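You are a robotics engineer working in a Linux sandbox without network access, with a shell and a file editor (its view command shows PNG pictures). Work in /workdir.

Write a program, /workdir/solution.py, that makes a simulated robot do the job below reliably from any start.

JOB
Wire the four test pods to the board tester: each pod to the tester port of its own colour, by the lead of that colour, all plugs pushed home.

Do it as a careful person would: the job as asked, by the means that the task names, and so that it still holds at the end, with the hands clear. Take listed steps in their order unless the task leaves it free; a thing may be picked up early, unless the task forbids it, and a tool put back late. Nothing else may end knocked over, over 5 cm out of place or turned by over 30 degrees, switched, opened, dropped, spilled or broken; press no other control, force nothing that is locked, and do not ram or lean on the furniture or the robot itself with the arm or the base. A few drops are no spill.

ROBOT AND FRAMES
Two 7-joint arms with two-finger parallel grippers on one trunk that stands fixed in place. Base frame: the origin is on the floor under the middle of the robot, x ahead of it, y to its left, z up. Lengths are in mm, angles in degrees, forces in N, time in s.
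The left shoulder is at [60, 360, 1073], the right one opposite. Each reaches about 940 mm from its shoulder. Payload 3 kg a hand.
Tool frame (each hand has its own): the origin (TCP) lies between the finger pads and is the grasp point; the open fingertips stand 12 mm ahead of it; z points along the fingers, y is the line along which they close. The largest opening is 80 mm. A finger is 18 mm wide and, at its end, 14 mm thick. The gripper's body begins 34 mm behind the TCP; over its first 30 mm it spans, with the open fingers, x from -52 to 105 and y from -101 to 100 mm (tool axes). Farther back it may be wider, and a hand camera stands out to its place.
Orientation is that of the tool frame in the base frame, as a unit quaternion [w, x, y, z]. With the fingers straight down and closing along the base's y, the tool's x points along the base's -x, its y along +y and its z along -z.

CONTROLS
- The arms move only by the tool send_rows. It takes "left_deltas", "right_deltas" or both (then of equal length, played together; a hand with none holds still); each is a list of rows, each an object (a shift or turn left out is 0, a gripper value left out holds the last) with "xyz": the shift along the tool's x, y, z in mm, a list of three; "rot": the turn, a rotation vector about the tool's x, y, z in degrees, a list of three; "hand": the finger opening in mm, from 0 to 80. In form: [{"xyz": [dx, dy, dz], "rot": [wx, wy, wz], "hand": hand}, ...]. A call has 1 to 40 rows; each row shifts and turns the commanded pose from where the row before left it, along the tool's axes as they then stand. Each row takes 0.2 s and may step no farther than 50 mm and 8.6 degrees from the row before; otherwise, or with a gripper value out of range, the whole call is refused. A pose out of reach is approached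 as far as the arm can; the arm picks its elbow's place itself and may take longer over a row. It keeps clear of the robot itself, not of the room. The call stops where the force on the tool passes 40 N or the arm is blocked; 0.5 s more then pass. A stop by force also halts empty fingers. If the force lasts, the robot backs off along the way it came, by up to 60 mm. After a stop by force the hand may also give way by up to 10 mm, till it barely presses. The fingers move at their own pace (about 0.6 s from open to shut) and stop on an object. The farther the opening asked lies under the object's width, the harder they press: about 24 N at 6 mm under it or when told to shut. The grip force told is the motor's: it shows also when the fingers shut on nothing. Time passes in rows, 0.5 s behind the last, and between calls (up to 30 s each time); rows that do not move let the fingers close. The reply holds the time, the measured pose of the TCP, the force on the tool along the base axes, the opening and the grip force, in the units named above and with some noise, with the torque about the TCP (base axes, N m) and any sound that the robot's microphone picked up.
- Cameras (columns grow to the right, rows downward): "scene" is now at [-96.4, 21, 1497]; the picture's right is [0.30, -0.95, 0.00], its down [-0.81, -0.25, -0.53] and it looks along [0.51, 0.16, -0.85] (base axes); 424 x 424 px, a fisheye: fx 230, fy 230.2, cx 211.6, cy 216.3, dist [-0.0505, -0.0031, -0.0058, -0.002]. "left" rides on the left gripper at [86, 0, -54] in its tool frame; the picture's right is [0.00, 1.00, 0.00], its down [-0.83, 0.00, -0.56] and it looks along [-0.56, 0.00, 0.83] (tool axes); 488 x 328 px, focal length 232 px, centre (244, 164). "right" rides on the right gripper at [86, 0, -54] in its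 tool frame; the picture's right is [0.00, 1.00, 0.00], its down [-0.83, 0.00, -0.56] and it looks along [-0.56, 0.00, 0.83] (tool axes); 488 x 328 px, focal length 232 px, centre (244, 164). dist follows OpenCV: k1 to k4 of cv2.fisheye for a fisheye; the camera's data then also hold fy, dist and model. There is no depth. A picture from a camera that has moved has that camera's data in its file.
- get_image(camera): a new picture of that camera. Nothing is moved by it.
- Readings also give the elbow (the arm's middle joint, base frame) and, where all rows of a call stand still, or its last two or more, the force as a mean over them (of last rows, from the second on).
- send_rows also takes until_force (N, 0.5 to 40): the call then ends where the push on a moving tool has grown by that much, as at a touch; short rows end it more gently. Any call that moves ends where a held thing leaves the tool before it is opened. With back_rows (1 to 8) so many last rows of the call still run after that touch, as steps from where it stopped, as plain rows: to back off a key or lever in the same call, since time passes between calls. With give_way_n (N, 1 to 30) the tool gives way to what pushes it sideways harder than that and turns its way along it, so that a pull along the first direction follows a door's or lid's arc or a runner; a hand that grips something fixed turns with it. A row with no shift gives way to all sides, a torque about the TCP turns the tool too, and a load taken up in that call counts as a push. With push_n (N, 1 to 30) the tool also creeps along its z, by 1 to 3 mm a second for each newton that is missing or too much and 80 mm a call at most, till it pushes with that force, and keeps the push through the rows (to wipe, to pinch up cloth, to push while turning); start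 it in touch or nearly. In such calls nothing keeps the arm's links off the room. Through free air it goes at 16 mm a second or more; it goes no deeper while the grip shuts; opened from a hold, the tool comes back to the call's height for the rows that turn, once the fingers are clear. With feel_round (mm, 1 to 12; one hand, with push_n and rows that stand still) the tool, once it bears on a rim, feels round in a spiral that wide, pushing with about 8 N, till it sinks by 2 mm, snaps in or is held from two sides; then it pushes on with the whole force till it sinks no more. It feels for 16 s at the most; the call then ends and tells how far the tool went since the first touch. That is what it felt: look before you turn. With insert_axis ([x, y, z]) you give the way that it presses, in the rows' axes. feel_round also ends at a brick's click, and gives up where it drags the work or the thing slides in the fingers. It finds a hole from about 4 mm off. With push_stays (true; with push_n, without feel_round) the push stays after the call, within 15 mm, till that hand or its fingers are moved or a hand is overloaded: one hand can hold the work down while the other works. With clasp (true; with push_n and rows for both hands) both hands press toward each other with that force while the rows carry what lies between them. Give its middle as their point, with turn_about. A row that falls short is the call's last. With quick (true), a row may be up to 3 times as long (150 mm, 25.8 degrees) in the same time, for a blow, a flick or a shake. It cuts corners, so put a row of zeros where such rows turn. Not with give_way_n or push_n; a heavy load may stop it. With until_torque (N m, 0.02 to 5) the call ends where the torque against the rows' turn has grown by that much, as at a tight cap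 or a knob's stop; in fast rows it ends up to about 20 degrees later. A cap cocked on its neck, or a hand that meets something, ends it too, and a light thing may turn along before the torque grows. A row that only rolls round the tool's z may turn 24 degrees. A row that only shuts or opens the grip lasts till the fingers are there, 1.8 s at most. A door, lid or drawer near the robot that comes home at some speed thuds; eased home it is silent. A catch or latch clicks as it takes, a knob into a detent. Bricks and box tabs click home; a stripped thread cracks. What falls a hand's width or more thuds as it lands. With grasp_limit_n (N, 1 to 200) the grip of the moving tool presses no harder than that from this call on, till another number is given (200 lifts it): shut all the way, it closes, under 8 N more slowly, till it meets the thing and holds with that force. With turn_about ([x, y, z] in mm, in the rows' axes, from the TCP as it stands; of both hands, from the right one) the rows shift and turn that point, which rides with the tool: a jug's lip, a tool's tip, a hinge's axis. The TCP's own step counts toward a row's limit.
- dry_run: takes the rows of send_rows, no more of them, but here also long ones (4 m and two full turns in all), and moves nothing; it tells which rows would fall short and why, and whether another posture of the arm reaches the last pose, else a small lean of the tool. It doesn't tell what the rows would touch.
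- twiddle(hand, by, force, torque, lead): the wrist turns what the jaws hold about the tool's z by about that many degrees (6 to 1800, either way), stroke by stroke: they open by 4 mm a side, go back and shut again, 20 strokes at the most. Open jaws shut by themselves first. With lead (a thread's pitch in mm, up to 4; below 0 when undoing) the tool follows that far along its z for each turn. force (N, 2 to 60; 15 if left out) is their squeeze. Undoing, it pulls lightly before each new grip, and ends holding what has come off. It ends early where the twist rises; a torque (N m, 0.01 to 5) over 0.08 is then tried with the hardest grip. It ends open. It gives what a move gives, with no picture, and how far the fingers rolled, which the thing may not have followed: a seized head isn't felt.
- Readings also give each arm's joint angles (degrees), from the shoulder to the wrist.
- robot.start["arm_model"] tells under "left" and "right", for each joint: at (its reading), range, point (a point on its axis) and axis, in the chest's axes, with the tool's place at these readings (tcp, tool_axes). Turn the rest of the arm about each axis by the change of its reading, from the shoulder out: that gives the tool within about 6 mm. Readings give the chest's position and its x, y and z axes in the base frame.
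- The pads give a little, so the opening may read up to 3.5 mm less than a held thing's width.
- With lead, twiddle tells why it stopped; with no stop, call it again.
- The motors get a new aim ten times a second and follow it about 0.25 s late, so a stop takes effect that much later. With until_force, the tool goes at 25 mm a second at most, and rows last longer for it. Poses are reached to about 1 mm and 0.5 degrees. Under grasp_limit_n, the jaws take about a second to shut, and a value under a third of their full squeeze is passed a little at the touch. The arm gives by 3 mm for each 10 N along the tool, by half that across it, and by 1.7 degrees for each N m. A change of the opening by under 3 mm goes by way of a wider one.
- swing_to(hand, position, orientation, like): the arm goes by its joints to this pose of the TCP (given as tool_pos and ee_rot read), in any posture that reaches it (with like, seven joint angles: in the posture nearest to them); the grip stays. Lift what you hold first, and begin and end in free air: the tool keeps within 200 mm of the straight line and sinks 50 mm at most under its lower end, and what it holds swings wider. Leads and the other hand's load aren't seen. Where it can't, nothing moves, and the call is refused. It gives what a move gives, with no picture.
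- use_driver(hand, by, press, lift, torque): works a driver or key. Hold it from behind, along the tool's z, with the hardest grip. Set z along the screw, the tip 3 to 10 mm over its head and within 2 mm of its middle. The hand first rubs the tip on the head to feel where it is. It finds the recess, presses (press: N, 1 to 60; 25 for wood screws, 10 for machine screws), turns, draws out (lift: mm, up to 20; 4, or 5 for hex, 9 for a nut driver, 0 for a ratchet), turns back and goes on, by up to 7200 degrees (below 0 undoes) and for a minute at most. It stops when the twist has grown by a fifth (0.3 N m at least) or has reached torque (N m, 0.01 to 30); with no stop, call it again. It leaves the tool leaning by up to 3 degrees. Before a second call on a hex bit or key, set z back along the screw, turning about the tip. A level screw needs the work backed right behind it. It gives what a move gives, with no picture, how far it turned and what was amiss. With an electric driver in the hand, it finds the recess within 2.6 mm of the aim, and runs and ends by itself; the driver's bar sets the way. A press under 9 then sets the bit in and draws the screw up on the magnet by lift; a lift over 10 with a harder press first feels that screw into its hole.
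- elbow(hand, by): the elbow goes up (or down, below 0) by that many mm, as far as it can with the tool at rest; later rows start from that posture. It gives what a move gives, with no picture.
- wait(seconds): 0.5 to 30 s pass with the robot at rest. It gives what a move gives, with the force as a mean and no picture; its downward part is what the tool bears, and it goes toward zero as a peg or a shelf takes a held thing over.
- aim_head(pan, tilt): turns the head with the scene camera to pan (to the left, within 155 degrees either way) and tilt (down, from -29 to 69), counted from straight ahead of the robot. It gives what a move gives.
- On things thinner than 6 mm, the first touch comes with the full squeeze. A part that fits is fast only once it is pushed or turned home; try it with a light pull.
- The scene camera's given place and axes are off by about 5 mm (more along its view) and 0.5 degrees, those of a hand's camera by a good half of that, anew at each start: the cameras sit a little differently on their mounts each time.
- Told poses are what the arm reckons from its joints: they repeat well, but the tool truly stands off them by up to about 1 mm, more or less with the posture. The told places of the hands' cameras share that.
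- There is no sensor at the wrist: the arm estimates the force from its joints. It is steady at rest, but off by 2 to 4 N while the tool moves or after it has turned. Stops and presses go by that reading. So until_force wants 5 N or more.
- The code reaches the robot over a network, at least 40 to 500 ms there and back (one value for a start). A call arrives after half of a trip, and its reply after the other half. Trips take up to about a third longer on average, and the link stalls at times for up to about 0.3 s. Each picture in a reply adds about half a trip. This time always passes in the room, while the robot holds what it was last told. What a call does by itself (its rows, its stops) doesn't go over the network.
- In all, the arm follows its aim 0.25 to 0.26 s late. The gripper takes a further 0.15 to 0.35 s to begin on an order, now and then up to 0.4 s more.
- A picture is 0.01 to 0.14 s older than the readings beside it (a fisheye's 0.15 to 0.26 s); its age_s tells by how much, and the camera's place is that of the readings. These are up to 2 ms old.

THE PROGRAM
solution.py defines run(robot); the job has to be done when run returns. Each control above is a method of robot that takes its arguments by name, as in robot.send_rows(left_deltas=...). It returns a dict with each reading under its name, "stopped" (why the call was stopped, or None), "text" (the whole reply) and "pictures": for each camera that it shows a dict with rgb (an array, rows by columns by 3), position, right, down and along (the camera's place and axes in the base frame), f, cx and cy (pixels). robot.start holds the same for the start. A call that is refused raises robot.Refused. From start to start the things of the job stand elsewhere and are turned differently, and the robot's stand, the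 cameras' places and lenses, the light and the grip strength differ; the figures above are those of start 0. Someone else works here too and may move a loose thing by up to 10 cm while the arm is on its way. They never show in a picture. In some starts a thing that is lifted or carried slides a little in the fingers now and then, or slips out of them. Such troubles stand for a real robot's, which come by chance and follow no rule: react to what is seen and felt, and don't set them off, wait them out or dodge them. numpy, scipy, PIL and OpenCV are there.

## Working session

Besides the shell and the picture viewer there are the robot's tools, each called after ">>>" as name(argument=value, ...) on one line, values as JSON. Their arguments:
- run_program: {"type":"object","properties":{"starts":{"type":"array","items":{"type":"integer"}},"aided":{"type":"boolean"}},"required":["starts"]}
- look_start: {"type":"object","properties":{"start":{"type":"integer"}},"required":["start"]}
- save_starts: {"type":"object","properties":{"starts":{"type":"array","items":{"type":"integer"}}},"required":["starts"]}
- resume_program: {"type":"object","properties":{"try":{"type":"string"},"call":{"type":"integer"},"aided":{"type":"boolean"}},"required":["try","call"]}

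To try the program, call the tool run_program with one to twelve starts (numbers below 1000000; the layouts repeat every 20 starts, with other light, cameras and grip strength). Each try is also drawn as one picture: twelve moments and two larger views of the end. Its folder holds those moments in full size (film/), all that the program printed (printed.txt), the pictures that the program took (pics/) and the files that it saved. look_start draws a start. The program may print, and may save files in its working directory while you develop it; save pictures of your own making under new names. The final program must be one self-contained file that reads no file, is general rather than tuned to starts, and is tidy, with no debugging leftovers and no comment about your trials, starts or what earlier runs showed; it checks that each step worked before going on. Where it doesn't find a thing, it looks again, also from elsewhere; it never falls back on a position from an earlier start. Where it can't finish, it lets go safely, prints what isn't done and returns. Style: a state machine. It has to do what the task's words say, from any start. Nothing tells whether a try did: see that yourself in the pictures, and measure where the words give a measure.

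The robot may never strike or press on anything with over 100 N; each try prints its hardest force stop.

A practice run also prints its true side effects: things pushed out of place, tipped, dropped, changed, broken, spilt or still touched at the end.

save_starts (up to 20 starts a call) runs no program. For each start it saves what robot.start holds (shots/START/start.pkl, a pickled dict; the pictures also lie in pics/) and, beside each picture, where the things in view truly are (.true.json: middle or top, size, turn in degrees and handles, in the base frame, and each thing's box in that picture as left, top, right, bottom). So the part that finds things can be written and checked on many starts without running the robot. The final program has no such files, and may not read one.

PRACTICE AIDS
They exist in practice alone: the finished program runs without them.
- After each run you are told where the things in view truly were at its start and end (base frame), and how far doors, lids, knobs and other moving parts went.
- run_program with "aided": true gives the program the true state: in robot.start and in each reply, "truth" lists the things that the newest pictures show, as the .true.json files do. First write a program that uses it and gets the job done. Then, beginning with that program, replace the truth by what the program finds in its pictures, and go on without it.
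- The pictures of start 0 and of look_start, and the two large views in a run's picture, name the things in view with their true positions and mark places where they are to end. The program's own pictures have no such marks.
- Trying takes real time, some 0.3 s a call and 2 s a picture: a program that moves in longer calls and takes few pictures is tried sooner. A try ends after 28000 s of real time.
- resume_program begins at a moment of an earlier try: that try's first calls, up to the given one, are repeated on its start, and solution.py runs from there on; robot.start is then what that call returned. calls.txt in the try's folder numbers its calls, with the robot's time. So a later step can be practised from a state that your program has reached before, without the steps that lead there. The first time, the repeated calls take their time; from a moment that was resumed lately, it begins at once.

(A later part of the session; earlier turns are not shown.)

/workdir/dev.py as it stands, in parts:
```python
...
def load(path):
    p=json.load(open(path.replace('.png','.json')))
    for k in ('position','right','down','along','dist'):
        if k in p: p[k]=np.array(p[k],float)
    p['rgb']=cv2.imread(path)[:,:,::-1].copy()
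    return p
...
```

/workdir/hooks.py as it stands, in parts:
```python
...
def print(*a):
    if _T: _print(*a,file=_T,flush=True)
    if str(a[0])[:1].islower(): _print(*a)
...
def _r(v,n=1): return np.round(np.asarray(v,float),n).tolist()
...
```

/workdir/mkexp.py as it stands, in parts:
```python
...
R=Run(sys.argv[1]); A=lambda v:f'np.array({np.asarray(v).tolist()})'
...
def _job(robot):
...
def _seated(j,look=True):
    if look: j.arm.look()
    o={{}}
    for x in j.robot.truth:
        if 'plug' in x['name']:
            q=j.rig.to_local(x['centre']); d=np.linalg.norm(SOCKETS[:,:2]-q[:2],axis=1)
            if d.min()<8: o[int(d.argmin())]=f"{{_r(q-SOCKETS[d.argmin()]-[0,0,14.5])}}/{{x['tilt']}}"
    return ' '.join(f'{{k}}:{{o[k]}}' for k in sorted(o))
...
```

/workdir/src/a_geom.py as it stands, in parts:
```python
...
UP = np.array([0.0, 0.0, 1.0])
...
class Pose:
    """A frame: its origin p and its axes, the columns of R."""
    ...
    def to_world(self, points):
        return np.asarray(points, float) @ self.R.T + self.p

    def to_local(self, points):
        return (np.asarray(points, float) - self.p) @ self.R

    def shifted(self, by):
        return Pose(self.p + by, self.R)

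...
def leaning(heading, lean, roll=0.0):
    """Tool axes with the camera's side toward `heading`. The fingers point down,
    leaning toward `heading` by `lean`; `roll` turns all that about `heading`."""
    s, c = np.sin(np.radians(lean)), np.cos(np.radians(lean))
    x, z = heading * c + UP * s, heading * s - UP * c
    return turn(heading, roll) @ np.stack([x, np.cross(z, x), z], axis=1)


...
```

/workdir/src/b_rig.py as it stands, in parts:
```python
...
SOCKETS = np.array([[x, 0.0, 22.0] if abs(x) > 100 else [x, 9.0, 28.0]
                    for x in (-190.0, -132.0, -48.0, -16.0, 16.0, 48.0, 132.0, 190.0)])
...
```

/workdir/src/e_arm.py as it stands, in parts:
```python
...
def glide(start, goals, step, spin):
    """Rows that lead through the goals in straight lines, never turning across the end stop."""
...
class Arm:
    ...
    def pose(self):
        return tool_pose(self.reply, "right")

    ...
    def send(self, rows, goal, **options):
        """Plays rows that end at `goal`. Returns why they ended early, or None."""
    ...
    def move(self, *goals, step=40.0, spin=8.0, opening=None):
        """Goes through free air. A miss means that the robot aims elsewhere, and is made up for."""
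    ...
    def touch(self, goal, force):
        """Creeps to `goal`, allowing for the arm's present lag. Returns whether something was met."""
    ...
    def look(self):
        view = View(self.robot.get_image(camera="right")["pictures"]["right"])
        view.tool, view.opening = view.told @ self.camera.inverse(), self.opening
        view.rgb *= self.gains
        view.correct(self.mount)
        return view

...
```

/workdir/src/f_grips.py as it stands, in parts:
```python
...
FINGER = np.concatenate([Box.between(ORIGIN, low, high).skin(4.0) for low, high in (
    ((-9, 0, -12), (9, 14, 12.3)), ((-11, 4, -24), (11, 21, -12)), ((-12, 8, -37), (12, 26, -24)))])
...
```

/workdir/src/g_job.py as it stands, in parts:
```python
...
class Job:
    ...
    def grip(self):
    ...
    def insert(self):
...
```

>>> resume_program(try="022_start1", call=212, aided=true)

```text
start 1: the program ran to its end; ended at 355 s after 19 calls; force stops 0; side effects: none; picture: runs/023_start1/film.png
truly, at the start (base frame, mm): white lead middle [558.0, -59.0, 763.0]; white plug middle [693.0, -164.0, 765.0], turned -128.0 degrees; red lead middle [500.0, 24.0, 763.0]; red plug middle [611.0, -106.0, 769.0], turned -142.0 degrees; yellow lead middle [582.0, 14.0, 763.0]; yellow plug middle [711.0, -97.0, 765.0], turned -131.0 degrees; blue lead middle [500.0, 122.0, 763.0]; blue plug middle [627.0, 8.0, 765.0], turned -132.0 degrees; hand brush middle [686.0, 304.0, 799.0], turned 143.0 degrees; scorched mouse shell middle [905.0, -14.0, 774.0], turned 107.0 degrees
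truly, at the end (base frame, mm): white lead middle [654.0, 19.0, 806.0]; white plug middle [605.0, 123.0, 803.0], turned -46.0 degrees; red lead middle [528.0, 234.0, 874.0]; red plug middle [453.0, 262.0, 796.0], turned -45.0 degrees; red plug middle [580.0, 148.0, 804.0], turned 134.0 degrees; yellow lead middle [581.0, 170.0, 872.0]; yellow plug middle [494.0, 221.0, 796.0], turned -45.0 degrees; yellow plug middle [631.0, 98.0, 804.0], turned 136.0 degrees; blue lead middle [634.0, 119.0, 875.0]; blue plug middle [560.0, 169.0, 803.0], turned -47.0 degrees; blue plug middle [681.0, 35.0, 797.0], turned 135.0 degrees; hand brush middle [686.0, 304.0, 799.0], turned 143.0 degrees; scorched mouse shell middle [905.0, -14.0, 774.0], turned 107.0 degrees
start 16.2 32.8 3:[0.9, -1.5, 0.4]/1 4:[0.7, -0.8, -0.6]/0 5:[1.2, -0.8, 0.4]/0
light 16.8 3.6 3:[0.9, -1.5, 0.4]/1 4:[0.7, -0.8, -0.6]/0 5:[1.2, -0.8, 0.4]/0
hard 16.2 32.8 3:[0.9, -1.5, 0.4]/1 4:[0.7, -0.8, -0.6]/0 5:[1.2, -0.8, 0.4]/0
open20.6 20.3 0.0 3:[-1.2, -0.8, 1.4]/8 4:[0.7, -0.8, -0.6]/0 5:[4.1, -0.8, 1.4]/9
hard 16.2 33.5 3:[-1.2, -0.8, 1.4]/8 4:[0.7, -0.8, 0.4]/0 5:[4.1, -0.8, 1.4]/9
open20.2 20.3 0.1 3:[-1.2, -0.8, 1.4]/8 4:[0.7, -0.8, 0.4]/0 5:[4.1, -0.8, 1.4]/9
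hard 16.2 32.6 3:[-1.2, -0.8, 1.4]/8 4:[0.7, -0.8, 0.4]/0 5:[4.1, -0.8, 1.4]/9
open19.9 20.3 0.2 3:[-2.7, -0.8, 1.4]/10 4:[0.7, -0.8, 0.4]/0 5:[4.8, -0.1, 1.4]/12
hard 16.2 32.8 3:[-2.7, -0.8, 1.4]/10 4:[0.7, -0.8, 0.4]/0 5:[4.8, -0.1, 1.4]/12
open19.6 light 19.4 0.1 3:[-2.7, -0.8, 1.4]/10 4:[0.7, -0.8, 0.4]/0 5:[4.8, -0.1, 1.4]/12
```

```bash
cd /workdir && cat > e1.py <<'E'
def exp(robot):
    j=_job(robot); arm=j.arm
    S=lambda: ' '.join(w for w in __import__('re').findall(r'\d:\[.*?\]/\d+',_seated(j)) if w[0] in '345')
    P=lambda t: print(t,arm.opening,arm.reply['right_finger_force'],S())
    for w in (17.4,18.0):
        t=arm.reply['time_s']; arm.send([{'hand':w}],arm.aim); P(f'open{w} {arm.reply["time_s"]-t:.1f}s')
        arm.grip(0.0); P('hard')
    arm.grip(0.0,force=1.0); P('light')
    p=arm.aim; front=-j.rig.R[:,1]
    for d in (3,6,10,16,30):
        arm.move(p.shifted(d*front+0.1*d*UP),step=10.0); P(f'back {d}')
    arm.move(p.shifted(60*front+60*UP))
    arm.grip(30.0)
    for w in (31.0,29.5,33.5,37.0):
        o=[]
        arm.send([{'hand':w,'xyz':[0,0,.01]}],arm.aim); o.append(arm.opening)
        for k in range(3): arm.send([{'xyz':[0,0,.01]}],arm.aim); o.append(arm.opening)
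        print('air',w,o)
E
python3 mkexp.py 018_start1 e1.py
```

```text
(no output)
```

>>> resume_program(try="022_start1", call=212, aided=true)

```text
start 1: the program ran to its end; ended at 354 s after 17 calls; force stops 0; side effects: none; picture: runs/024_start1/film.png
truly, at the start (base frame, mm): white lead middle [558.0, -59.0, 763.0]; white plug middle [693.0, -164.0, 765.0], turned -128.0 degrees; red lead middle [500.0, 24.0, 763.0]; red plug middle [611.0, -106.0, 769.0], turned -142.0 degrees; yellow lead middle [582.0, 14.0, 763.0]; yellow plug middle [711.0, -97.0, 765.0], turned -131.0 degrees; blue lead middle [500.0, 122.0, 763.0]; blue plug middle [627.0, 8.0, 765.0], turned -132.0 degrees; hand brush middle [686.0, 304.0, 799.0], turned 143.0 degrees; scorched mouse shell middle [905.0, -14.0, 774.0], turned 107.0 degrees
truly, at the end (base frame, mm): white lead middle [655.0, 19.0, 804.0]; white plug middle [604.0, 122.0, 803.0], turned -45.0 degrees; red lead middle [528.0, 234.0, 874.0]; red plug middle [453.0, 262.0, 796.0], turned -45.0 degrees; red plug middle [580.0, 148.0, 804.0], turned 134.0 degrees; yellow lead middle [581.0, 170.0, 872.0]; yellow plug middle [494.0, 221.0, 796.0], turned -45.0 degrees; yellow plug middle [631.0, 98.0, 804.0], turned 136.0 degrees; blue lead middle [634.0, 120.0, 875.0]; blue plug middle [560.0, 169.0, 803.0], turned -47.0 degrees; blue plug middle [681.0, 35.0, 797.0], turned 135.0 degrees; hand brush middle [686.0, 304.0, 799.0], turned 143.0 degrees; scorched mouse shell middle [905.0, -14.0, 774.0], turned 107.0 degrees
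open17.4 1.6s 17.4 0.2 3:[-2.7, -0.8, 1.4]/10 4:[0.7, -0.8, -0.6]/0 5:[4.1, -0.8, 1.4]/10
hard 16.2 33.2 3:[-2.7, -0.8, 1.4]/10 4:[0.7, -0.8, 0.4]/0 5:[4.1, -0.8, 1.4]/10
open18.0 1.7s 17.7 0.1 3:[-2.7, -0.8, 1.4]/11 4:[0.7, -0.8, 0.4]/0 5:[4.8, -0.1, 1.4]/12
hard 16.2 32.8 3:[-2.7, -0.8, 1.4]/11 4:[0.7, -0.8, 0.4]/0 5:[4.8, -0.1, 1.4]/12
light 16.8 3.8 3:[-2.7, -0.8, 1.4]/11 4:[0.7, -0.8, 0.4]/0 5:[4.8, -0.1, 1.4]/12
back 3 16.8 3.1 3:[-2.7, -0.8, 1.4]/11 4:[0.7, -2.2, 0.4]/5 5:[4.8, -0.1, 1.4]/11
back 6 16.8 2.9 3:[-2.7, -0.8, 1.4]/11 4:[1.4, -2.9, 0.4]/7 5:[4.8, -0.1, 1.4]/11
back 10 16.8 3.0 3:[-2.7, -0.8, 1.4]/11 4:[0.7, -3.6, 0.4]/8 5:[4.8, -0.1, 1.4]/11
crash Traceback (most recent call last):
  File "solution.py", line 1176, in run
    try: _run(rec)
         ~~~~^^^^^
  File "solution.py", line 1207, in exp
    arm.move(p.shifted(d*front+0.1*d*UP),step=10.0); P(f'back {d}')
    ~~~~~~~~^^^^^^^^^^^^^^^^^^^^^^^^^^^^^^^^^^^^^^^
  File "solution.py", line 674, in move
    raise Setback(f"a move ended early: {why}")
<run_path>.Setback: a move ended early: stopped in row 2 (right hand): the held thing left the tool; the commanded pose is now the measured one
```

```bash
cd /workdir && python3 - <<'E'
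import pickle,glob,numpy as np
def durs(d,all=False):
    s,log=pickle.load(open(d+'/log.pkl','rb')); w=None;t=None;out=[]
    T=[float(l.split()[1]) for l in open(d+'/calls.txt')][-len(log):]
    for i,(n,k,o,p) in enumerate(log):
        if n=='send_rows' and 'right_deltas' in k:
            h=k['right_deltas'][0].get('hand')
            if h and h<26 and w and w<18 and len(k['right_deltas'])<=2 and i: out.append(f"{w}>{h}({o['right_width']}):{T[i]-T[i-1]:.1f}")
            w=o['right_width']
    print(d,' '.join(out))
for d in ['runs/017_start0','runs/023_start1','runs/024_start1','runs/018_start1','runs/016_start0','runs/016_start6','runs/019_start26','runs/019_start46','runs/019_start21']: durs(d)
E
```

```text
runs/017_start0 16.3>19.6(18.6):1.6
runs/023_start1 16.2>20.6(20.3):1.7 16.2>20.2(20.3):1.6 16.2>19.9(20.3):1.7 16.2>19.6(19.4):1.7
runs/024_start1 16.2>18.0(17.7):1.5
runs/018_start1 16.2>19.6(19.4):1.6 16.2>19.6(19.1):1.6 16.2>19.6(20.0):1.6 16.2>19.6(19.4):1.6 16.2>19.6(19.1):1.6 16.2>19.6(19.4):1.6 16.2>19.6(19.4):1.6 16.2>19.6(19.4):1.5
runs/016_start0 16.1>19.6(19.8):1.5 16.6>19.6(19.6):1.5 16.1>19.6(19.1):1.5 16.6>19.6(19.6):1.5 16.3>19.6(19.3):1.0 16.1>19.6(19.1):1.5 16.3>19.6(19.1):1.5 16.6>19.6(19.6):1.6
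runs/016_start6 16.4>19.6(19.1):1.1 16.4>19.6(19.1):1.6 16.0>19.6(19.9):1.6 16.4>19.6(19.1):1.6 16.4>19.6(19.1):1.6 16.0>19.6(19.9):1.7 16.4>19.6(19.1):1.6 16.4>19.6(19.1):1.7
runs/019_start26 16.1>19.6(20.0):1.5 16.1>19.6(20.0):1.6 16.1>19.6(20.0):1.5 16.1>19.6(19.2):1.6 16.4>19.6(19.0):1.5 16.1>19.6(19.2):1.6 16.1>19.6(19.2):1.6 16.4>19.6(19.2):1.6
runs/019_start46 16.2>19.6(19.1):1.6 15.8>19.6(20.2):1.6 16.2>19.6(19.1):1.6 16.2>19.6(19.1):1.7 15.8>19.6(20.2):1.5 15.8>19.6(20.2):1.5 16.2>19.6(19.1):1.6 16.2>19.6(19.1):1.6
runs/019_start21 16.4>19.6(19.4):1.6 16.2>19.6(19.2):1.5 16.2>19.6(19.2):1.6 16.2>19.6(19.2):1.5 16.4>19.6(19.1):1.6 16.2>19.6(19.2):1.6 16.4>19.6(19.4):1.6 16.2>19.6(18.7):1.6
```

```bash
cd /workdir && cat > e1.py <<'E'
def exp(robot):
    j=_job(robot); arm=j.arm
    def prof():
        g=arm.look().rgb.mean(axis=2)[295:320].mean(axis=0)
        return abs(np.gradient(ndimage.gaussian_filter1d(g,0.8)))
    ref=prof()
    def gap():
        p=prof(); out=[]
        for lo,hi in ((150,225),(263,338)):
            S=np.arange(-9,9,.1); x=np.arange(lo,hi)
            out.append(S[np.argmax([np.interp(x+s,np.arange(len(p)),p)@ref[lo:hi] for s in S])])
        return round(out[1]-out[0],1)
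    for w,f in ((19.6,200),(20.2,200),(20.6,200),(17.4,200),(19.3,200),(24.0,200),(20.2,1.0)):
        arm.send([{'hand':w,'xyz':[0,0,.02]}],arm.aim,grasp_limit_n=f)
        o=[gap() for k in range(8)]; a=arm.opening; arm.send([{}],arm.aim)
        print('open',w,f,a,_r(o),arm.opening)
        arm.grip(0.0)
E
python3 mkexp.py 018_start1 e1.py
```

```text
(no output)
```

>>> resume_program(try="018_start1", call=45)

```text
start 1: the program ran to its end; ended at 117 s after 79 calls; force stops 0; side effects: test lead blue a is still touched; picture: runs/025_start1/film.png
truly, at the start (base frame, mm): white lead middle [558.0, -59.0, 763.0]; white plug middle [693.0, -164.0, 765.0], turned -128.0 degrees; red lead middle [500.0, 24.0, 763.0]; red plug middle [611.0, -106.0, 769.0], turned -142.0 degrees; yellow lead middle [582.0, 14.0, 763.0]; yellow plug middle [711.0, -97.0, 765.0], turned -131.0 degrees; blue lead middle [500.0, 122.0, 763.0]; blue plug middle [627.0, 8.0, 765.0], turned -132.0 degrees; hand brush middle [686.0, 304.0, 799.0], turned 143.0 degrees; scorched mouse shell middle [905.0, -14.0, 774.0], turned 107.0 degrees
truly, at the end (base frame, mm): red lead middle [500.0, 24.0, 763.0]; yellow lead middle [582.0, 14.0, 763.0]; yellow plug middle [711.0, -97.0, 765.0], turned -131.0 degrees; blue lead middle [607.0, 128.0, 827.0]; blue plug middle [560.0, 168.0, 803.0], turned -45.0 degrees; blue plug middle [636.0, 4.0, 766.0], turned -155.0 degrees; hand brush middle [686.0, 304.0, 799.0], turned 143.0 degrees; scorched mouse shell middle [905.0, -14.0, 774.0], turned 107.0 degrees
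open 19.6 200 19.4 [5.0, 5.0, 5.0, 5.0, 5.0, 5.0, 5.0, 5.0] 19.4
open 20.2 200 20.3 [7.0, 7.0, 7.0, 7.0, 7.0, 7.0, 7.0, 7.0] 20.3
open 20.6 200 20.3 [7.0, 7.0, 7.0, 7.0, 7.0, 7.0, 7.0, 7.0] 20.3
open 17.4 200 17.4 [3.0, 3.0, 3.0, 3.0, 3.0, 3.0, 3.0, 3.0] 17.4
open 19.3 200 19.4 [5.0, 5.0, 5.0, 5.0, 5.0, 5.0, 5.0, 5.0] 19.4
open 24.0 200 24.4 [11.0, 11.0, 11.0, 11.0, 11.0, 11.0, 11.0, 11.0] 24.4
open 20.2 1.0 20.3 [7.0, 7.0, 7.0, 7.0, 7.0, 7.0, 7.0, 7.0] 20.3
```

```bash
cd /workdir && cat > e1.py <<'E'
def exp(robot):
    j=_job(robot); arm=j.arm
    S=lambda: ' '.join(w for w in __import__('re').findall(r'\d:\[.*?\]/\d+',_seated(j)) if w[0] in '345')
    P=lambda t: print(t,arm.opening,arm.reply['right_finger_force'],_r(arm.reply['right_contact_force'],0),S())
    arm.grip(0.0,force=1.0); P('light')
    p=arm.aim; front=-j.rig.R[:,1]
    for d in (4,10,16,20,24):
        g=p.shifted(d*UP); why=arm.send(glide(arm.aim,[g],4,4)+[{}],g); P(f'up {d} {(why or "")[:60]}')
    arm.grip(22.0); P('open')
    arm.move(arm.aim.shifted(30*front),step=10.0); P('back')
E
python3 mkexp.py 018_start1 e1.py
```

```text
(no output)
```

>>> resume_program(try="022_start1", call=212, aided=true)

```text
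start 1: the program ran to its end; ended at 352 s after 16 calls; force stops 0; side effects: none; picture: runs/026_start1/film.png
truly, at the start (base frame, mm): white lead middle [558.0, -59.0, 763.0]; white plug middle [693.0, -164.0, 765.0], turned -128.0 degrees; red lead middle [500.0, 24.0, 763.0]; red plug middle [611.0, -106.0, 769.0], turned -142.0 degrees; yellow lead middle [582.0, 14.0, 763.0]; yellow plug middle [711.0, -97.0, 765.0], turned -131.0 degrees; blue lead middle [500.0, 122.0, 763.0]; blue plug middle [627.0, 8.0, 765.0], turned -132.0 degrees; hand brush middle [686.0, 304.0, 799.0], turned 143.0 degrees; scorched mouse shell middle [905.0, -14.0, 774.0], turned 107.0 degrees
truly, at the end (base frame, mm): white lead middle [654.0, 19.0, 808.0]; white plug middle [605.0, 123.0, 804.0], turned -45.0 degrees; red lead middle [533.0, 226.0, 874.0]; red plug middle [453.0, 262.0, 796.0], turned -45.0 degrees; red plug middle [582.0, 145.0, 803.0], turned 136.0 degrees; yellow lead middle [577.0, 178.0, 874.0]; yellow plug middle [494.0, 221.0, 796.0], turned -45.0 degrees; yellow plug middle [628.0, 100.0, 803.0], turned 136.0 degrees; blue lead middle [634.0, 120.0, 875.0]; blue plug middle [560.0, 169.0, 803.0], turned -47.0 degrees; blue plug middle [681.0, 35.0, 797.0], turned 135.0 degrees; hand brush middle [686.0, 304.0, 799.0], turned 143.0 degrees; scorched mouse shell middle [905.0, -14.0, 774.0], turned 107.0 degrees
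light 16.8 3.2 [0.0, 2.0, -1.0] 3:[0.9, -1.5, 0.4]/1 4:[0.7, -0.8, -0.6]/0 5:[1.2, -0.8, 0.4]/0
up 4  17.1 3.2 [-0.0, 0.0, -4.0] 3:[0.9, -1.5, 0.4]/1 4:[0.7, -0.8, 0.4]/0 5:[1.2, -0.8, 0.4]/0
up 10  16.8 2.9 [-1.0, 2.0, -4.0] 3:[0.9, -1.5, 0.4]/1 4:[0.7, -0.8, 0.4]/1 5:[1.2, -0.8, 0.4]/0
up 16  16.8 2.1 [3.0, 3.0, -2.0] 3:[0.9, -1.5, 0.4]/1 4:[0.7, -0.8, 1.4]/1 5:[1.2, -0.8, 0.4]/0
up 20  16.8 2.3 [-0.0, 2.0, -5.0] 3:[0.9, -1.5, 0.4]/1 4:[0.7, -0.8, 1.4]/0 5:[1.2, -0.8, 0.4]/0
up 24 stopped in row 2 (right hand): the held thing left the tool; 13.0 0.0 [0.0, 2.0, -3.0] 3:[0.9, -1.5, 0.4]/1 4:[0.7, -0.8, 1.4]/1 5:[1.2, -0.8, 0.4]/0
open 22.3 0.1 [1.0, 4.0, -2.0] 3:[0.9, -1.5, 0.4]/1 4:[0.7, -0.8, 1.4]/0 5:[1.2, -0.8, 0.4]/0
back 22.3 0.0 [2.0, 3.0, -0.0] 3:[0.9, -1.5, 0.4]/1 4:[0.7, -0.8, 1.4]/0 5:[1.2, -0.8, 0.4]/0
```

```bash
cd /workdir && cat > e1.py <<'E'
def exp(robot):
    j=_job(robot); arm=j.arm
    S=lambda: ' '.join(w for w in __import__('re').findall(r'\d:\[.*?\]/\d+',_seated(j)) if w[0] in '345')+str([t['foot_top_z'] for t in j.robot.truth if t['name']=='white plug'])
    P=lambda t: print(t,_r(j.rig.to_local(arm.pose.p)),arm.opening,_r(arm.reply['right_contact_force'],0),S())
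    arm.grip(0.0,force=1.0); P('light')
    p=arm.aim; front=-j.rig.R[:,1]
    g=p.shifted(29*UP); why=arm.send(glide(arm.aim,[g],30,4)+[{}],g); P(f'up {(why or "")[:60]}')
    arm.grip(9.5); P('narrow')
    low=FINGER[:,[0,2]]; pts=p.to_world(np.insert(low,1,0,axis=1)); c=pts[pts[:,2].argmin()]-p.p
    top=j.rig.to_world(SOCKETS[4]+[0,0,28])
    press=Pose(top-c+j.rig.R[:,0]*((p.p-top)@j.rig.R[:,0]),p.R)
    arm.move(press.shifted(4*UP),step=10); P('over')
    arm.touch(press.shifted(-9*UP),12.0); P('pressed')
    arm.move(press.shifted(4*UP),press.shifted(6*UP+30*front),step=10.0); P('back')
    arm.grip(30); arm.move(arm.aim.shifted(30*front)); P('end')
E
python3 mkexp.py 018_start1 e1.py
```

```text
(no output)
```

>>> resume_program(try="022_start1", call=212, aided=true)

```text
start 1: the program ran to its end; ended at 353 s after 15 calls; force stops 0; side effects: none; picture: runs/027_start1/film.png
truly, at the start (base frame, mm): white lead middle [558.0, -59.0, 763.0]; white plug middle [693.0, -164.0, 765.0], turned -128.0 degrees; red lead middle [500.0, 24.0, 763.0]; red plug middle [611.0, -106.0, 769.0], turned -142.0 degrees; yellow lead middle [582.0, 14.0, 763.0]; yellow plug middle [711.0, -97.0, 765.0], turned -131.0 degrees; blue lead middle [500.0, 122.0, 763.0]; blue plug middle [627.0, 8.0, 765.0], turned -132.0 degrees; hand brush middle [686.0, 304.0, 799.0], turned 143.0 degrees; scorched mouse shell middle [905.0, -14.0, 774.0], turned 107.0 degrees
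truly, at the end (base frame, mm): white lead middle [650.0, 22.0, 789.0]; white plug middle [565.0, 115.0, 782.0], turned -59.0 degrees; red lead middle [533.0, 226.0, 874.0]; red plug middle [453.0, 262.0, 796.0], turned -45.0 degrees; red plug middle [582.0, 145.0, 803.0], turned 136.0 degrees; yellow lead middle [576.0, 177.0, 874.0]; yellow plug middle [494.0, 221.0, 796.0], turned -45.0 degrees; yellow plug middle [628.0, 100.0, 803.0], turned 136.0 degrees; blue lead middle [633.0, 119.0, 876.0]; blue plug middle [560.0, 169.0, 803.0], turned -47.0 degrees; blue plug middle [681.0, 35.0, 797.0], turned 135.0 degrees; hand brush middle [686.0, 304.0, 799.0], turned 143.0 degrees; scorched mouse shell middle [905.0, -14.0, 774.0], turned 107.0 degrees
light [17.0, -2.1, 46.0] 16.8 [0.0, 2.0, -1.0] 3:[0.9, -1.5, 0.4]/1 4:[0.7, -0.8, -0.6]/0 5:[1.2, -0.8, 0.4]/0[[779.0, 826.0]]
up  [17.6, -1.5, 74.7] 16.8 [0.0, 1.0, -2.0] 3:[0.9, -1.5, 0.4]/1 4:[1.4, -0.1, 17.4]/0 5:[1.2, -0.8, 0.4]/0[[796.0, 843.0]]
narrow [17.5, -1.6, 74.6] 16.2 [0.0, 0.0, -2.0] 3:[0.9, -1.5, 0.4]/1 4:[1.4, -0.1, 16.4]/0 5:[1.2, -0.8, 0.4]/0[[796.0, 843.0]]
over [17.1, 7.4, 75.0] 16.2 [1.0, 2.0, -1.0] 3:[0.9, -1.5, 0.4]/1 5:[1.2, -0.8, 0.4]/0[[796.0, 843.0]]
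pressed [16.8, 8.1, 66.5] 16.2 [-3.0, -2.0, 6.0] 3:[0.9, -1.5, 0.4]/1 5:[1.2, -0.8, 0.4]/0[[788.0, 835.0]]
back [16.2, -22.2, 76.9] 16.2 [-0.0, 2.0, -1.0] 3:[0.9, -1.5, 0.4]/1 5:[1.2, -0.8, 0.4]/0[[798.0, 845.0]]
end [16.2, -52.6, 77.4] 30.2 [-1.0, 1.0, -1.0] 3:[0.9, -1.5, 0.4]/1 5:[1.2, -0.8, 0.4]/0[[757.0, 806.0]]
```

```bash
cd /workdir; cat > e1.py <<'E'
def exp(robot):
    j=_job(robot); arm=j.arm
    def Z():
        arm.look(); return [(t['centre'][2],t['foot_top_z']) for t in j.robot.truth if t['name']=='white plug' and t['centre'][2]>790]
    p=arm.aim; z0=arm.pose.p[2]
    for d in (-6,-3,0,1.5,3,4.5,6,7.5,9,10.5,12,8,6,4,2,0,-2,-4,-6,-8,-10,-3):
        g=p.shifted(d*UP); why=arm.send(glide(arm.aim,[g],4,4)+[{}]*3,g)
        print('d',d,_r(arm.pose.p[2]-z0),_r(arm.reply['right_mean force'][2]),arm.reply.get('heard',''),Z())
E
python3 mkexp.py 018_start1 e1.py
```

```text
(no output)
```

>>> resume_program(try="022_start1", call=212, aided=true)

```text
start 1: the program ran to its end; ended at 378 s after 44 calls; force stops 0; side effects: test lead white a is still touched; picture: runs/028_start1/film.png
truly, at the start (base frame, mm): white lead middle [558.0, -59.0, 763.0]; white plug middle [693.0, -164.0, 765.0], turned -128.0 degrees; red lead middle [500.0, 24.0, 763.0]; red plug middle [611.0, -106.0, 769.0], turned -142.0 degrees; yellow lead middle [582.0, 14.0, 763.0]; yellow plug middle [711.0, -97.0, 765.0], turned -131.0 degrees; blue lead middle [500.0, 122.0, 763.0]; blue plug middle [627.0, 8.0, 765.0], turned -132.0 degrees; hand brush middle [686.0, 304.0, 799.0], turned 143.0 degrees; scorched mouse shell middle [905.0, -14.0, 774.0], turned 107.0 degrees
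truly, at the end (base frame, mm): white lead middle [655.0, 19.0, 809.0]; white plug middle [606.0, 123.0, 802.0], turned -46.0 degrees; red lead middle [533.0, 226.0, 873.0]; red plug middle [453.0, 262.0, 796.0], turned -45.0 degrees; red plug middle [582.0, 145.0, 803.0], turned 136.0 degrees; yellow lead middle [577.0, 179.0, 873.0]; yellow plug middle [494.0, 221.0, 796.0], turned -45.0 degrees; yellow plug middle [628.0, 100.0, 803.0], turned 136.0 degrees; blue lead middle [634.0, 120.0, 875.0]; blue plug middle [560.0, 169.0, 803.0], turned -47.0 degrees; blue plug middle [681.0, 35.0, 797.0], turned 135.0 degrees; hand brush middle [686.0, 304.0, 799.0], turned 143.0 degrees; scorched mouse shell middle [905.0, -14.0, 774.0], turned 107.0 degrees
d -6 -0.1 10.0  [(802.0, [779.0, 826.0])]
d -3 -0.1 5.6  [(802.0, [779.0, 826.0])]
d 0 0.0 0.4  [(802.0, [779.0, 826.0])]
d 1.5 0.0 -2.0  [(802.0, [779.0, 826.0])]
d 3 0.7 -6.8  [(803.0, [780.0, 827.0])]
d 4.5 1.8 -8.2  [(804.0, [781.0, 828.0])]
d 6 3.7 -10.2  [(806.0, [782.0, 830.0])]
d 7.5 8.5 -1.2 pop [(811.0, [787.0, 834.0])]
d 9 8.7 -2.1  [(811.0, [787.0, 835.0])]
d 10.5 10.0 -1.4  [(812.0, [789.0, 836.0])]
d 12 11.4 -3.4  [(814.0, [790.0, 837.0])]
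d 8 8.1 -0.2  [(810.0, [787.0, 834.0])]
d 6 7.2 2.0  [(810.0, [786.0, 833.0])]
d 4 6.2 4.8  [(809.0, [785.0, 832.0])]
d 2 5.5 7.3  [(808.0, [784.0, 831.0])]
d 0 4.5 9.7  [(807.0, [783.0, 831.0])]
d -2 1.9 6.4  [(804.0, [781.0, 828.0])]
d -4 0.3 7.0 snap [(803.0, [779.0, 826.0])]
d -6 0.0 9.0  [(803.0, [779.0, 826.0])]
d -8 0.0 12.6  [(803.0, [779.0, 826.0])]
d -10 -0.1 16.2  [(802.0, [779.0, 826.0])]
d -3 0.0 3.3  [(802.0, [779.0, 826.0])]
```

```bash
cd /workdir; cat > e1.py <<'E'
def exp(robot):
    j=_job(robot); arm=j.arm
    S=lambda: ' '.join(w for w in __import__('re').findall(r'\d:\[.*?\]/\d+',_seated(j)) if w[0] in '345')
    P=lambda t: print(t,_r(j.rig.to_local(arm.pose.p)),arm.opening,S())
    arm.grip(0.0,force=1.0); P('light')
    arm.grip(20.2,force=1.0); P('open')
    p=arm.aim
    arm.move(p.shifted(6*UP),step=4); P('up6')
    arm.move(p.shifted(26*UP),step=6); P('up26')
E
python3 mkexp.py 018_start1 e1.py
```

```text
(no output)
```

>>> resume_program(try="022_start1", call=212, aided=true)

```text
start 1: the program ran to its end; ended at 348 s after 8 calls; force stops 0; side effects: none; picture: runs/029_start1/film.png
truly, at the start (base frame, mm): white lead middle [558.0, -59.0, 763.0]; white plug middle [693.0, -164.0, 765.0], turned -128.0 degrees; red lead middle [500.0, 24.0, 763.0]; red plug middle [611.0, -106.0, 769.0], turned -142.0 degrees; yellow lead middle [582.0, 14.0, 763.0]; yellow plug middle [711.0, -97.0, 765.0], turned -131.0 degrees; blue lead middle [500.0, 122.0, 763.0]; blue plug middle [627.0, 8.0, 765.0], turned -132.0 degrees; hand brush middle [686.0, 304.0, 799.0], turned 143.0 degrees; scorched mouse shell middle [905.0, -14.0, 774.0], turned 107.0 degrees
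truly, at the end (base frame, mm): white lead middle [654.0, 20.0, 806.0]; white plug middle [605.0, 123.0, 802.0], turned -46.0 degrees; red lead middle [528.0, 234.0, 874.0]; red plug middle [453.0, 262.0, 796.0], turned -45.0 degrees; red plug middle [580.0, 148.0, 804.0], turned 134.0 degrees; yellow lead middle [581.0, 170.0, 872.0]; yellow plug middle [494.0, 221.0, 796.0], turned -45.0 degrees; yellow plug middle [631.0, 98.0, 804.0], turned 136.0 degrees; blue lead middle [634.0, 120.0, 875.0]; blue plug middle [560.0, 169.0, 803.0], turned -47.0 degrees; blue plug middle [681.0, 35.0, 797.0], turned 135.0 degrees; hand brush middle [686.0, 304.0, 799.0], turned 143.0 degrees; scorched mouse shell middle [905.0, -14.0, 774.0], turned 107.0 degrees
light [17.0, -2.1, 46.0] 16.8 3:[0.9, -1.5, 0.4]/1 4:[0.7, -0.8, -0.6]/0 5:[1.2, -0.8, 0.4]/0
open [17.2, -1.9, 45.6] 18.3 3:[-2.7, -0.8, 1.4]/11 4:[0.7, -0.8, -0.6]/0 5:[4.8, -0.1, 1.4]/11
up6 [17.2, -2.2, 52.1] 18.3 3:[-2.7, -0.8, 1.4]/11 4:[0.7, -0.8, -0.6]/0 5:[4.8, -0.1, 1.4]/11
up26 [17.3, -1.6, 71.8] 20.3 3:[-2.7, -0.8, 1.4]/11 4:[0.7, -0.8, -0.6]/0 5:[4.8, -0.1, 1.4]/11
```

```bash
cd /workdir && cat > e1.py <<'E'
def exp(robot):
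    j=_job(robot); arm=j.arm
    S=lambda: ' '.join(w for w in __import__('re').findall(r'\d:\[.*?\]/\d+',_seated(j)) if w[0] in '35')
    P=lambda t: print(t,_r(j.rig.to_local(arm.pose.p)),arm.opening,S())
    R=j.rig.R@leaning(np.array([0,-1.,0]),-40)
    at=lambda y,z: Pose(j.rig.to_world([16.3,y,z]),R)
    arm.move(at(-90,110),at(-40,76),at(-4.5,74),opening=20.2); P('start')
    for y,zs in ((-5.5,(58,52,48,45)),(-3.5,(58,54,50,47)),(-1.5,(60,56,53,50,47))):
        arm.move(at(y,72),step=6)
        for z in zs: arm.move(at(y,z),step=4); P(f'y{y}')
        arm.move(at(y,72),step=6)
E
python3 mkexp.py 018_start1 e1.py
```

```text
(no output)
```

>>> resume_program(try="018_start1", call=187, aided=true)

```text
start 1: the program ran to its end; ended at 337 s after 35 calls; force stops 0; side effects: none; picture: runs/030_start1/film.png
truly, at the start (base frame, mm): white lead middle [558.0, -59.0, 763.0]; white plug middle [693.0, -164.0, 765.0], turned -128.0 degrees; red lead middle [500.0, 24.0, 763.0]; red plug middle [611.0, -106.0, 769.0], turned -142.0 degrees; yellow lead middle [582.0, 14.0, 763.0]; yellow plug middle [711.0, -97.0, 765.0], turned -131.0 degrees; blue lead middle [500.0, 122.0, 763.0]; blue plug middle [627.0, 8.0, 765.0], turned -132.0 degrees; hand brush middle [686.0, 304.0, 799.0], turned 143.0 degrees; scorched mouse shell middle [905.0, -14.0, 774.0], turned 107.0 degrees
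truly, at the end (base frame, mm): red lead middle [533.0, 226.0, 874.0]; red plug middle [453.0, 262.0, 796.0], turned -45.0 degrees; red plug middle [583.0, 146.0, 802.0], turned 136.0 degrees; yellow lead middle [576.0, 177.0, 874.0]; yellow plug middle [494.0, 221.0, 796.0], turned -45.0 degrees; yellow plug middle [628.0, 100.0, 803.0], turned 135.0 degrees; blue lead middle [633.0, 119.0, 876.0]; blue plug middle [560.0, 169.0, 803.0], turned -47.0 degrees; blue plug middle [681.0, 35.0, 797.0], turned 135.0 degrees; hand brush middle [686.0, 304.0, 799.0], turned 143.0 degrees; scorched mouse shell middle [905.0, -14.0, 774.0], turned 107.0 degrees
start [16.5, -4.5, 74.8] 20.3 3:[0.9, -1.5, 0.4]/1 5:[1.2, -0.8, 0.4]/0
y-5.5 [16.3, -4.7, 65.5] 20.0 3:[0.9, -0.1, 0.4]/1 5:[0.5, -0.1, -0.6]/1
y-5.5 [16.3, -4.2, 64.8] 20.0 3:[0.9, -0.1, -0.6]/1 5:[1.2, -0.8, 0.4]/0
y-5.5 [16.5, -3.9, 64.5] 20.0 3:[0.9, -0.1, -0.6]/1 5:[1.2, -0.8, 0.4]/0
y-5.5 [16.6, -3.8, 64.3] 19.7 3:[0.9, -0.1, -0.6]/1 5:[1.2, -0.8, 0.4]/0
y-3.5 [16.2, -2.4, 66.8] 20.0 3:[0.9, -0.1, -0.6]/1 5:[0.5, -0.1, -0.6]/1
y-3.5 [16.6, -2.1, 66.4] 19.7 3:[0.9, -0.1, -0.6]/2 5:[1.2, -0.8, 0.4]/1
y-3.5 [16.8, -2.1, 66.1] 19.7 3:[0.9, -0.1, -0.6]/2 5:[1.2, -0.8, 0.4]/1
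y-3.5 [16.9, -2.1, 65.9] 19.7 3:[0.9, -0.1, -0.6]/2 5:[1.2, -0.8, 0.4]/1
y-1.5 [16.3, -0.1, 68.5] 20.0 3:[0.9, -0.1, -0.6]/1 5:[1.2, -0.8, 0.4]/0
y-1.5 [16.3, -0.2, 68.2] 20.0 3:[0.9, -0.1, -0.6]/1 5:[1.2, -0.8, 0.4]/0
y-1.5 [16.6, 0.1, 68.1] 20.0 3:[0.9, -0.1, -0.6]/1 5:[1.2, -0.8, 0.4]/0
y-1.5 [16.8, 0.1, 67.8] 20.0 3:[0.9, -0.1, -0.6]/1 5:[1.2, -0.8, 0.4]/0
y-1.5 [17.0, 0.3, 67.6] 20.0 3:[0.9, -0.1, -0.6]/2 5:[1.2, -0.8, 0.4]/0
```

```bash
cd /workdir && wc -l src/*.py hooks.py && cat build.sh
```

```text
  129 src/a_geom.py
  120 src/b_rig.py
  217 src/c_plug.py
  121 src/d_bench.py
  123 src/e_arm.py
   96 src/f_grips.py
  306 src/g_job.py
   66 hooks.py
 1178 total
#!/bin/bash
cd /workdir; cat src/[a-z]_*.py > solution.py
[ "$1" = final ] || cat hooks.py >> solution.py
python3 -c "import solution" && wc -l solution.py
```

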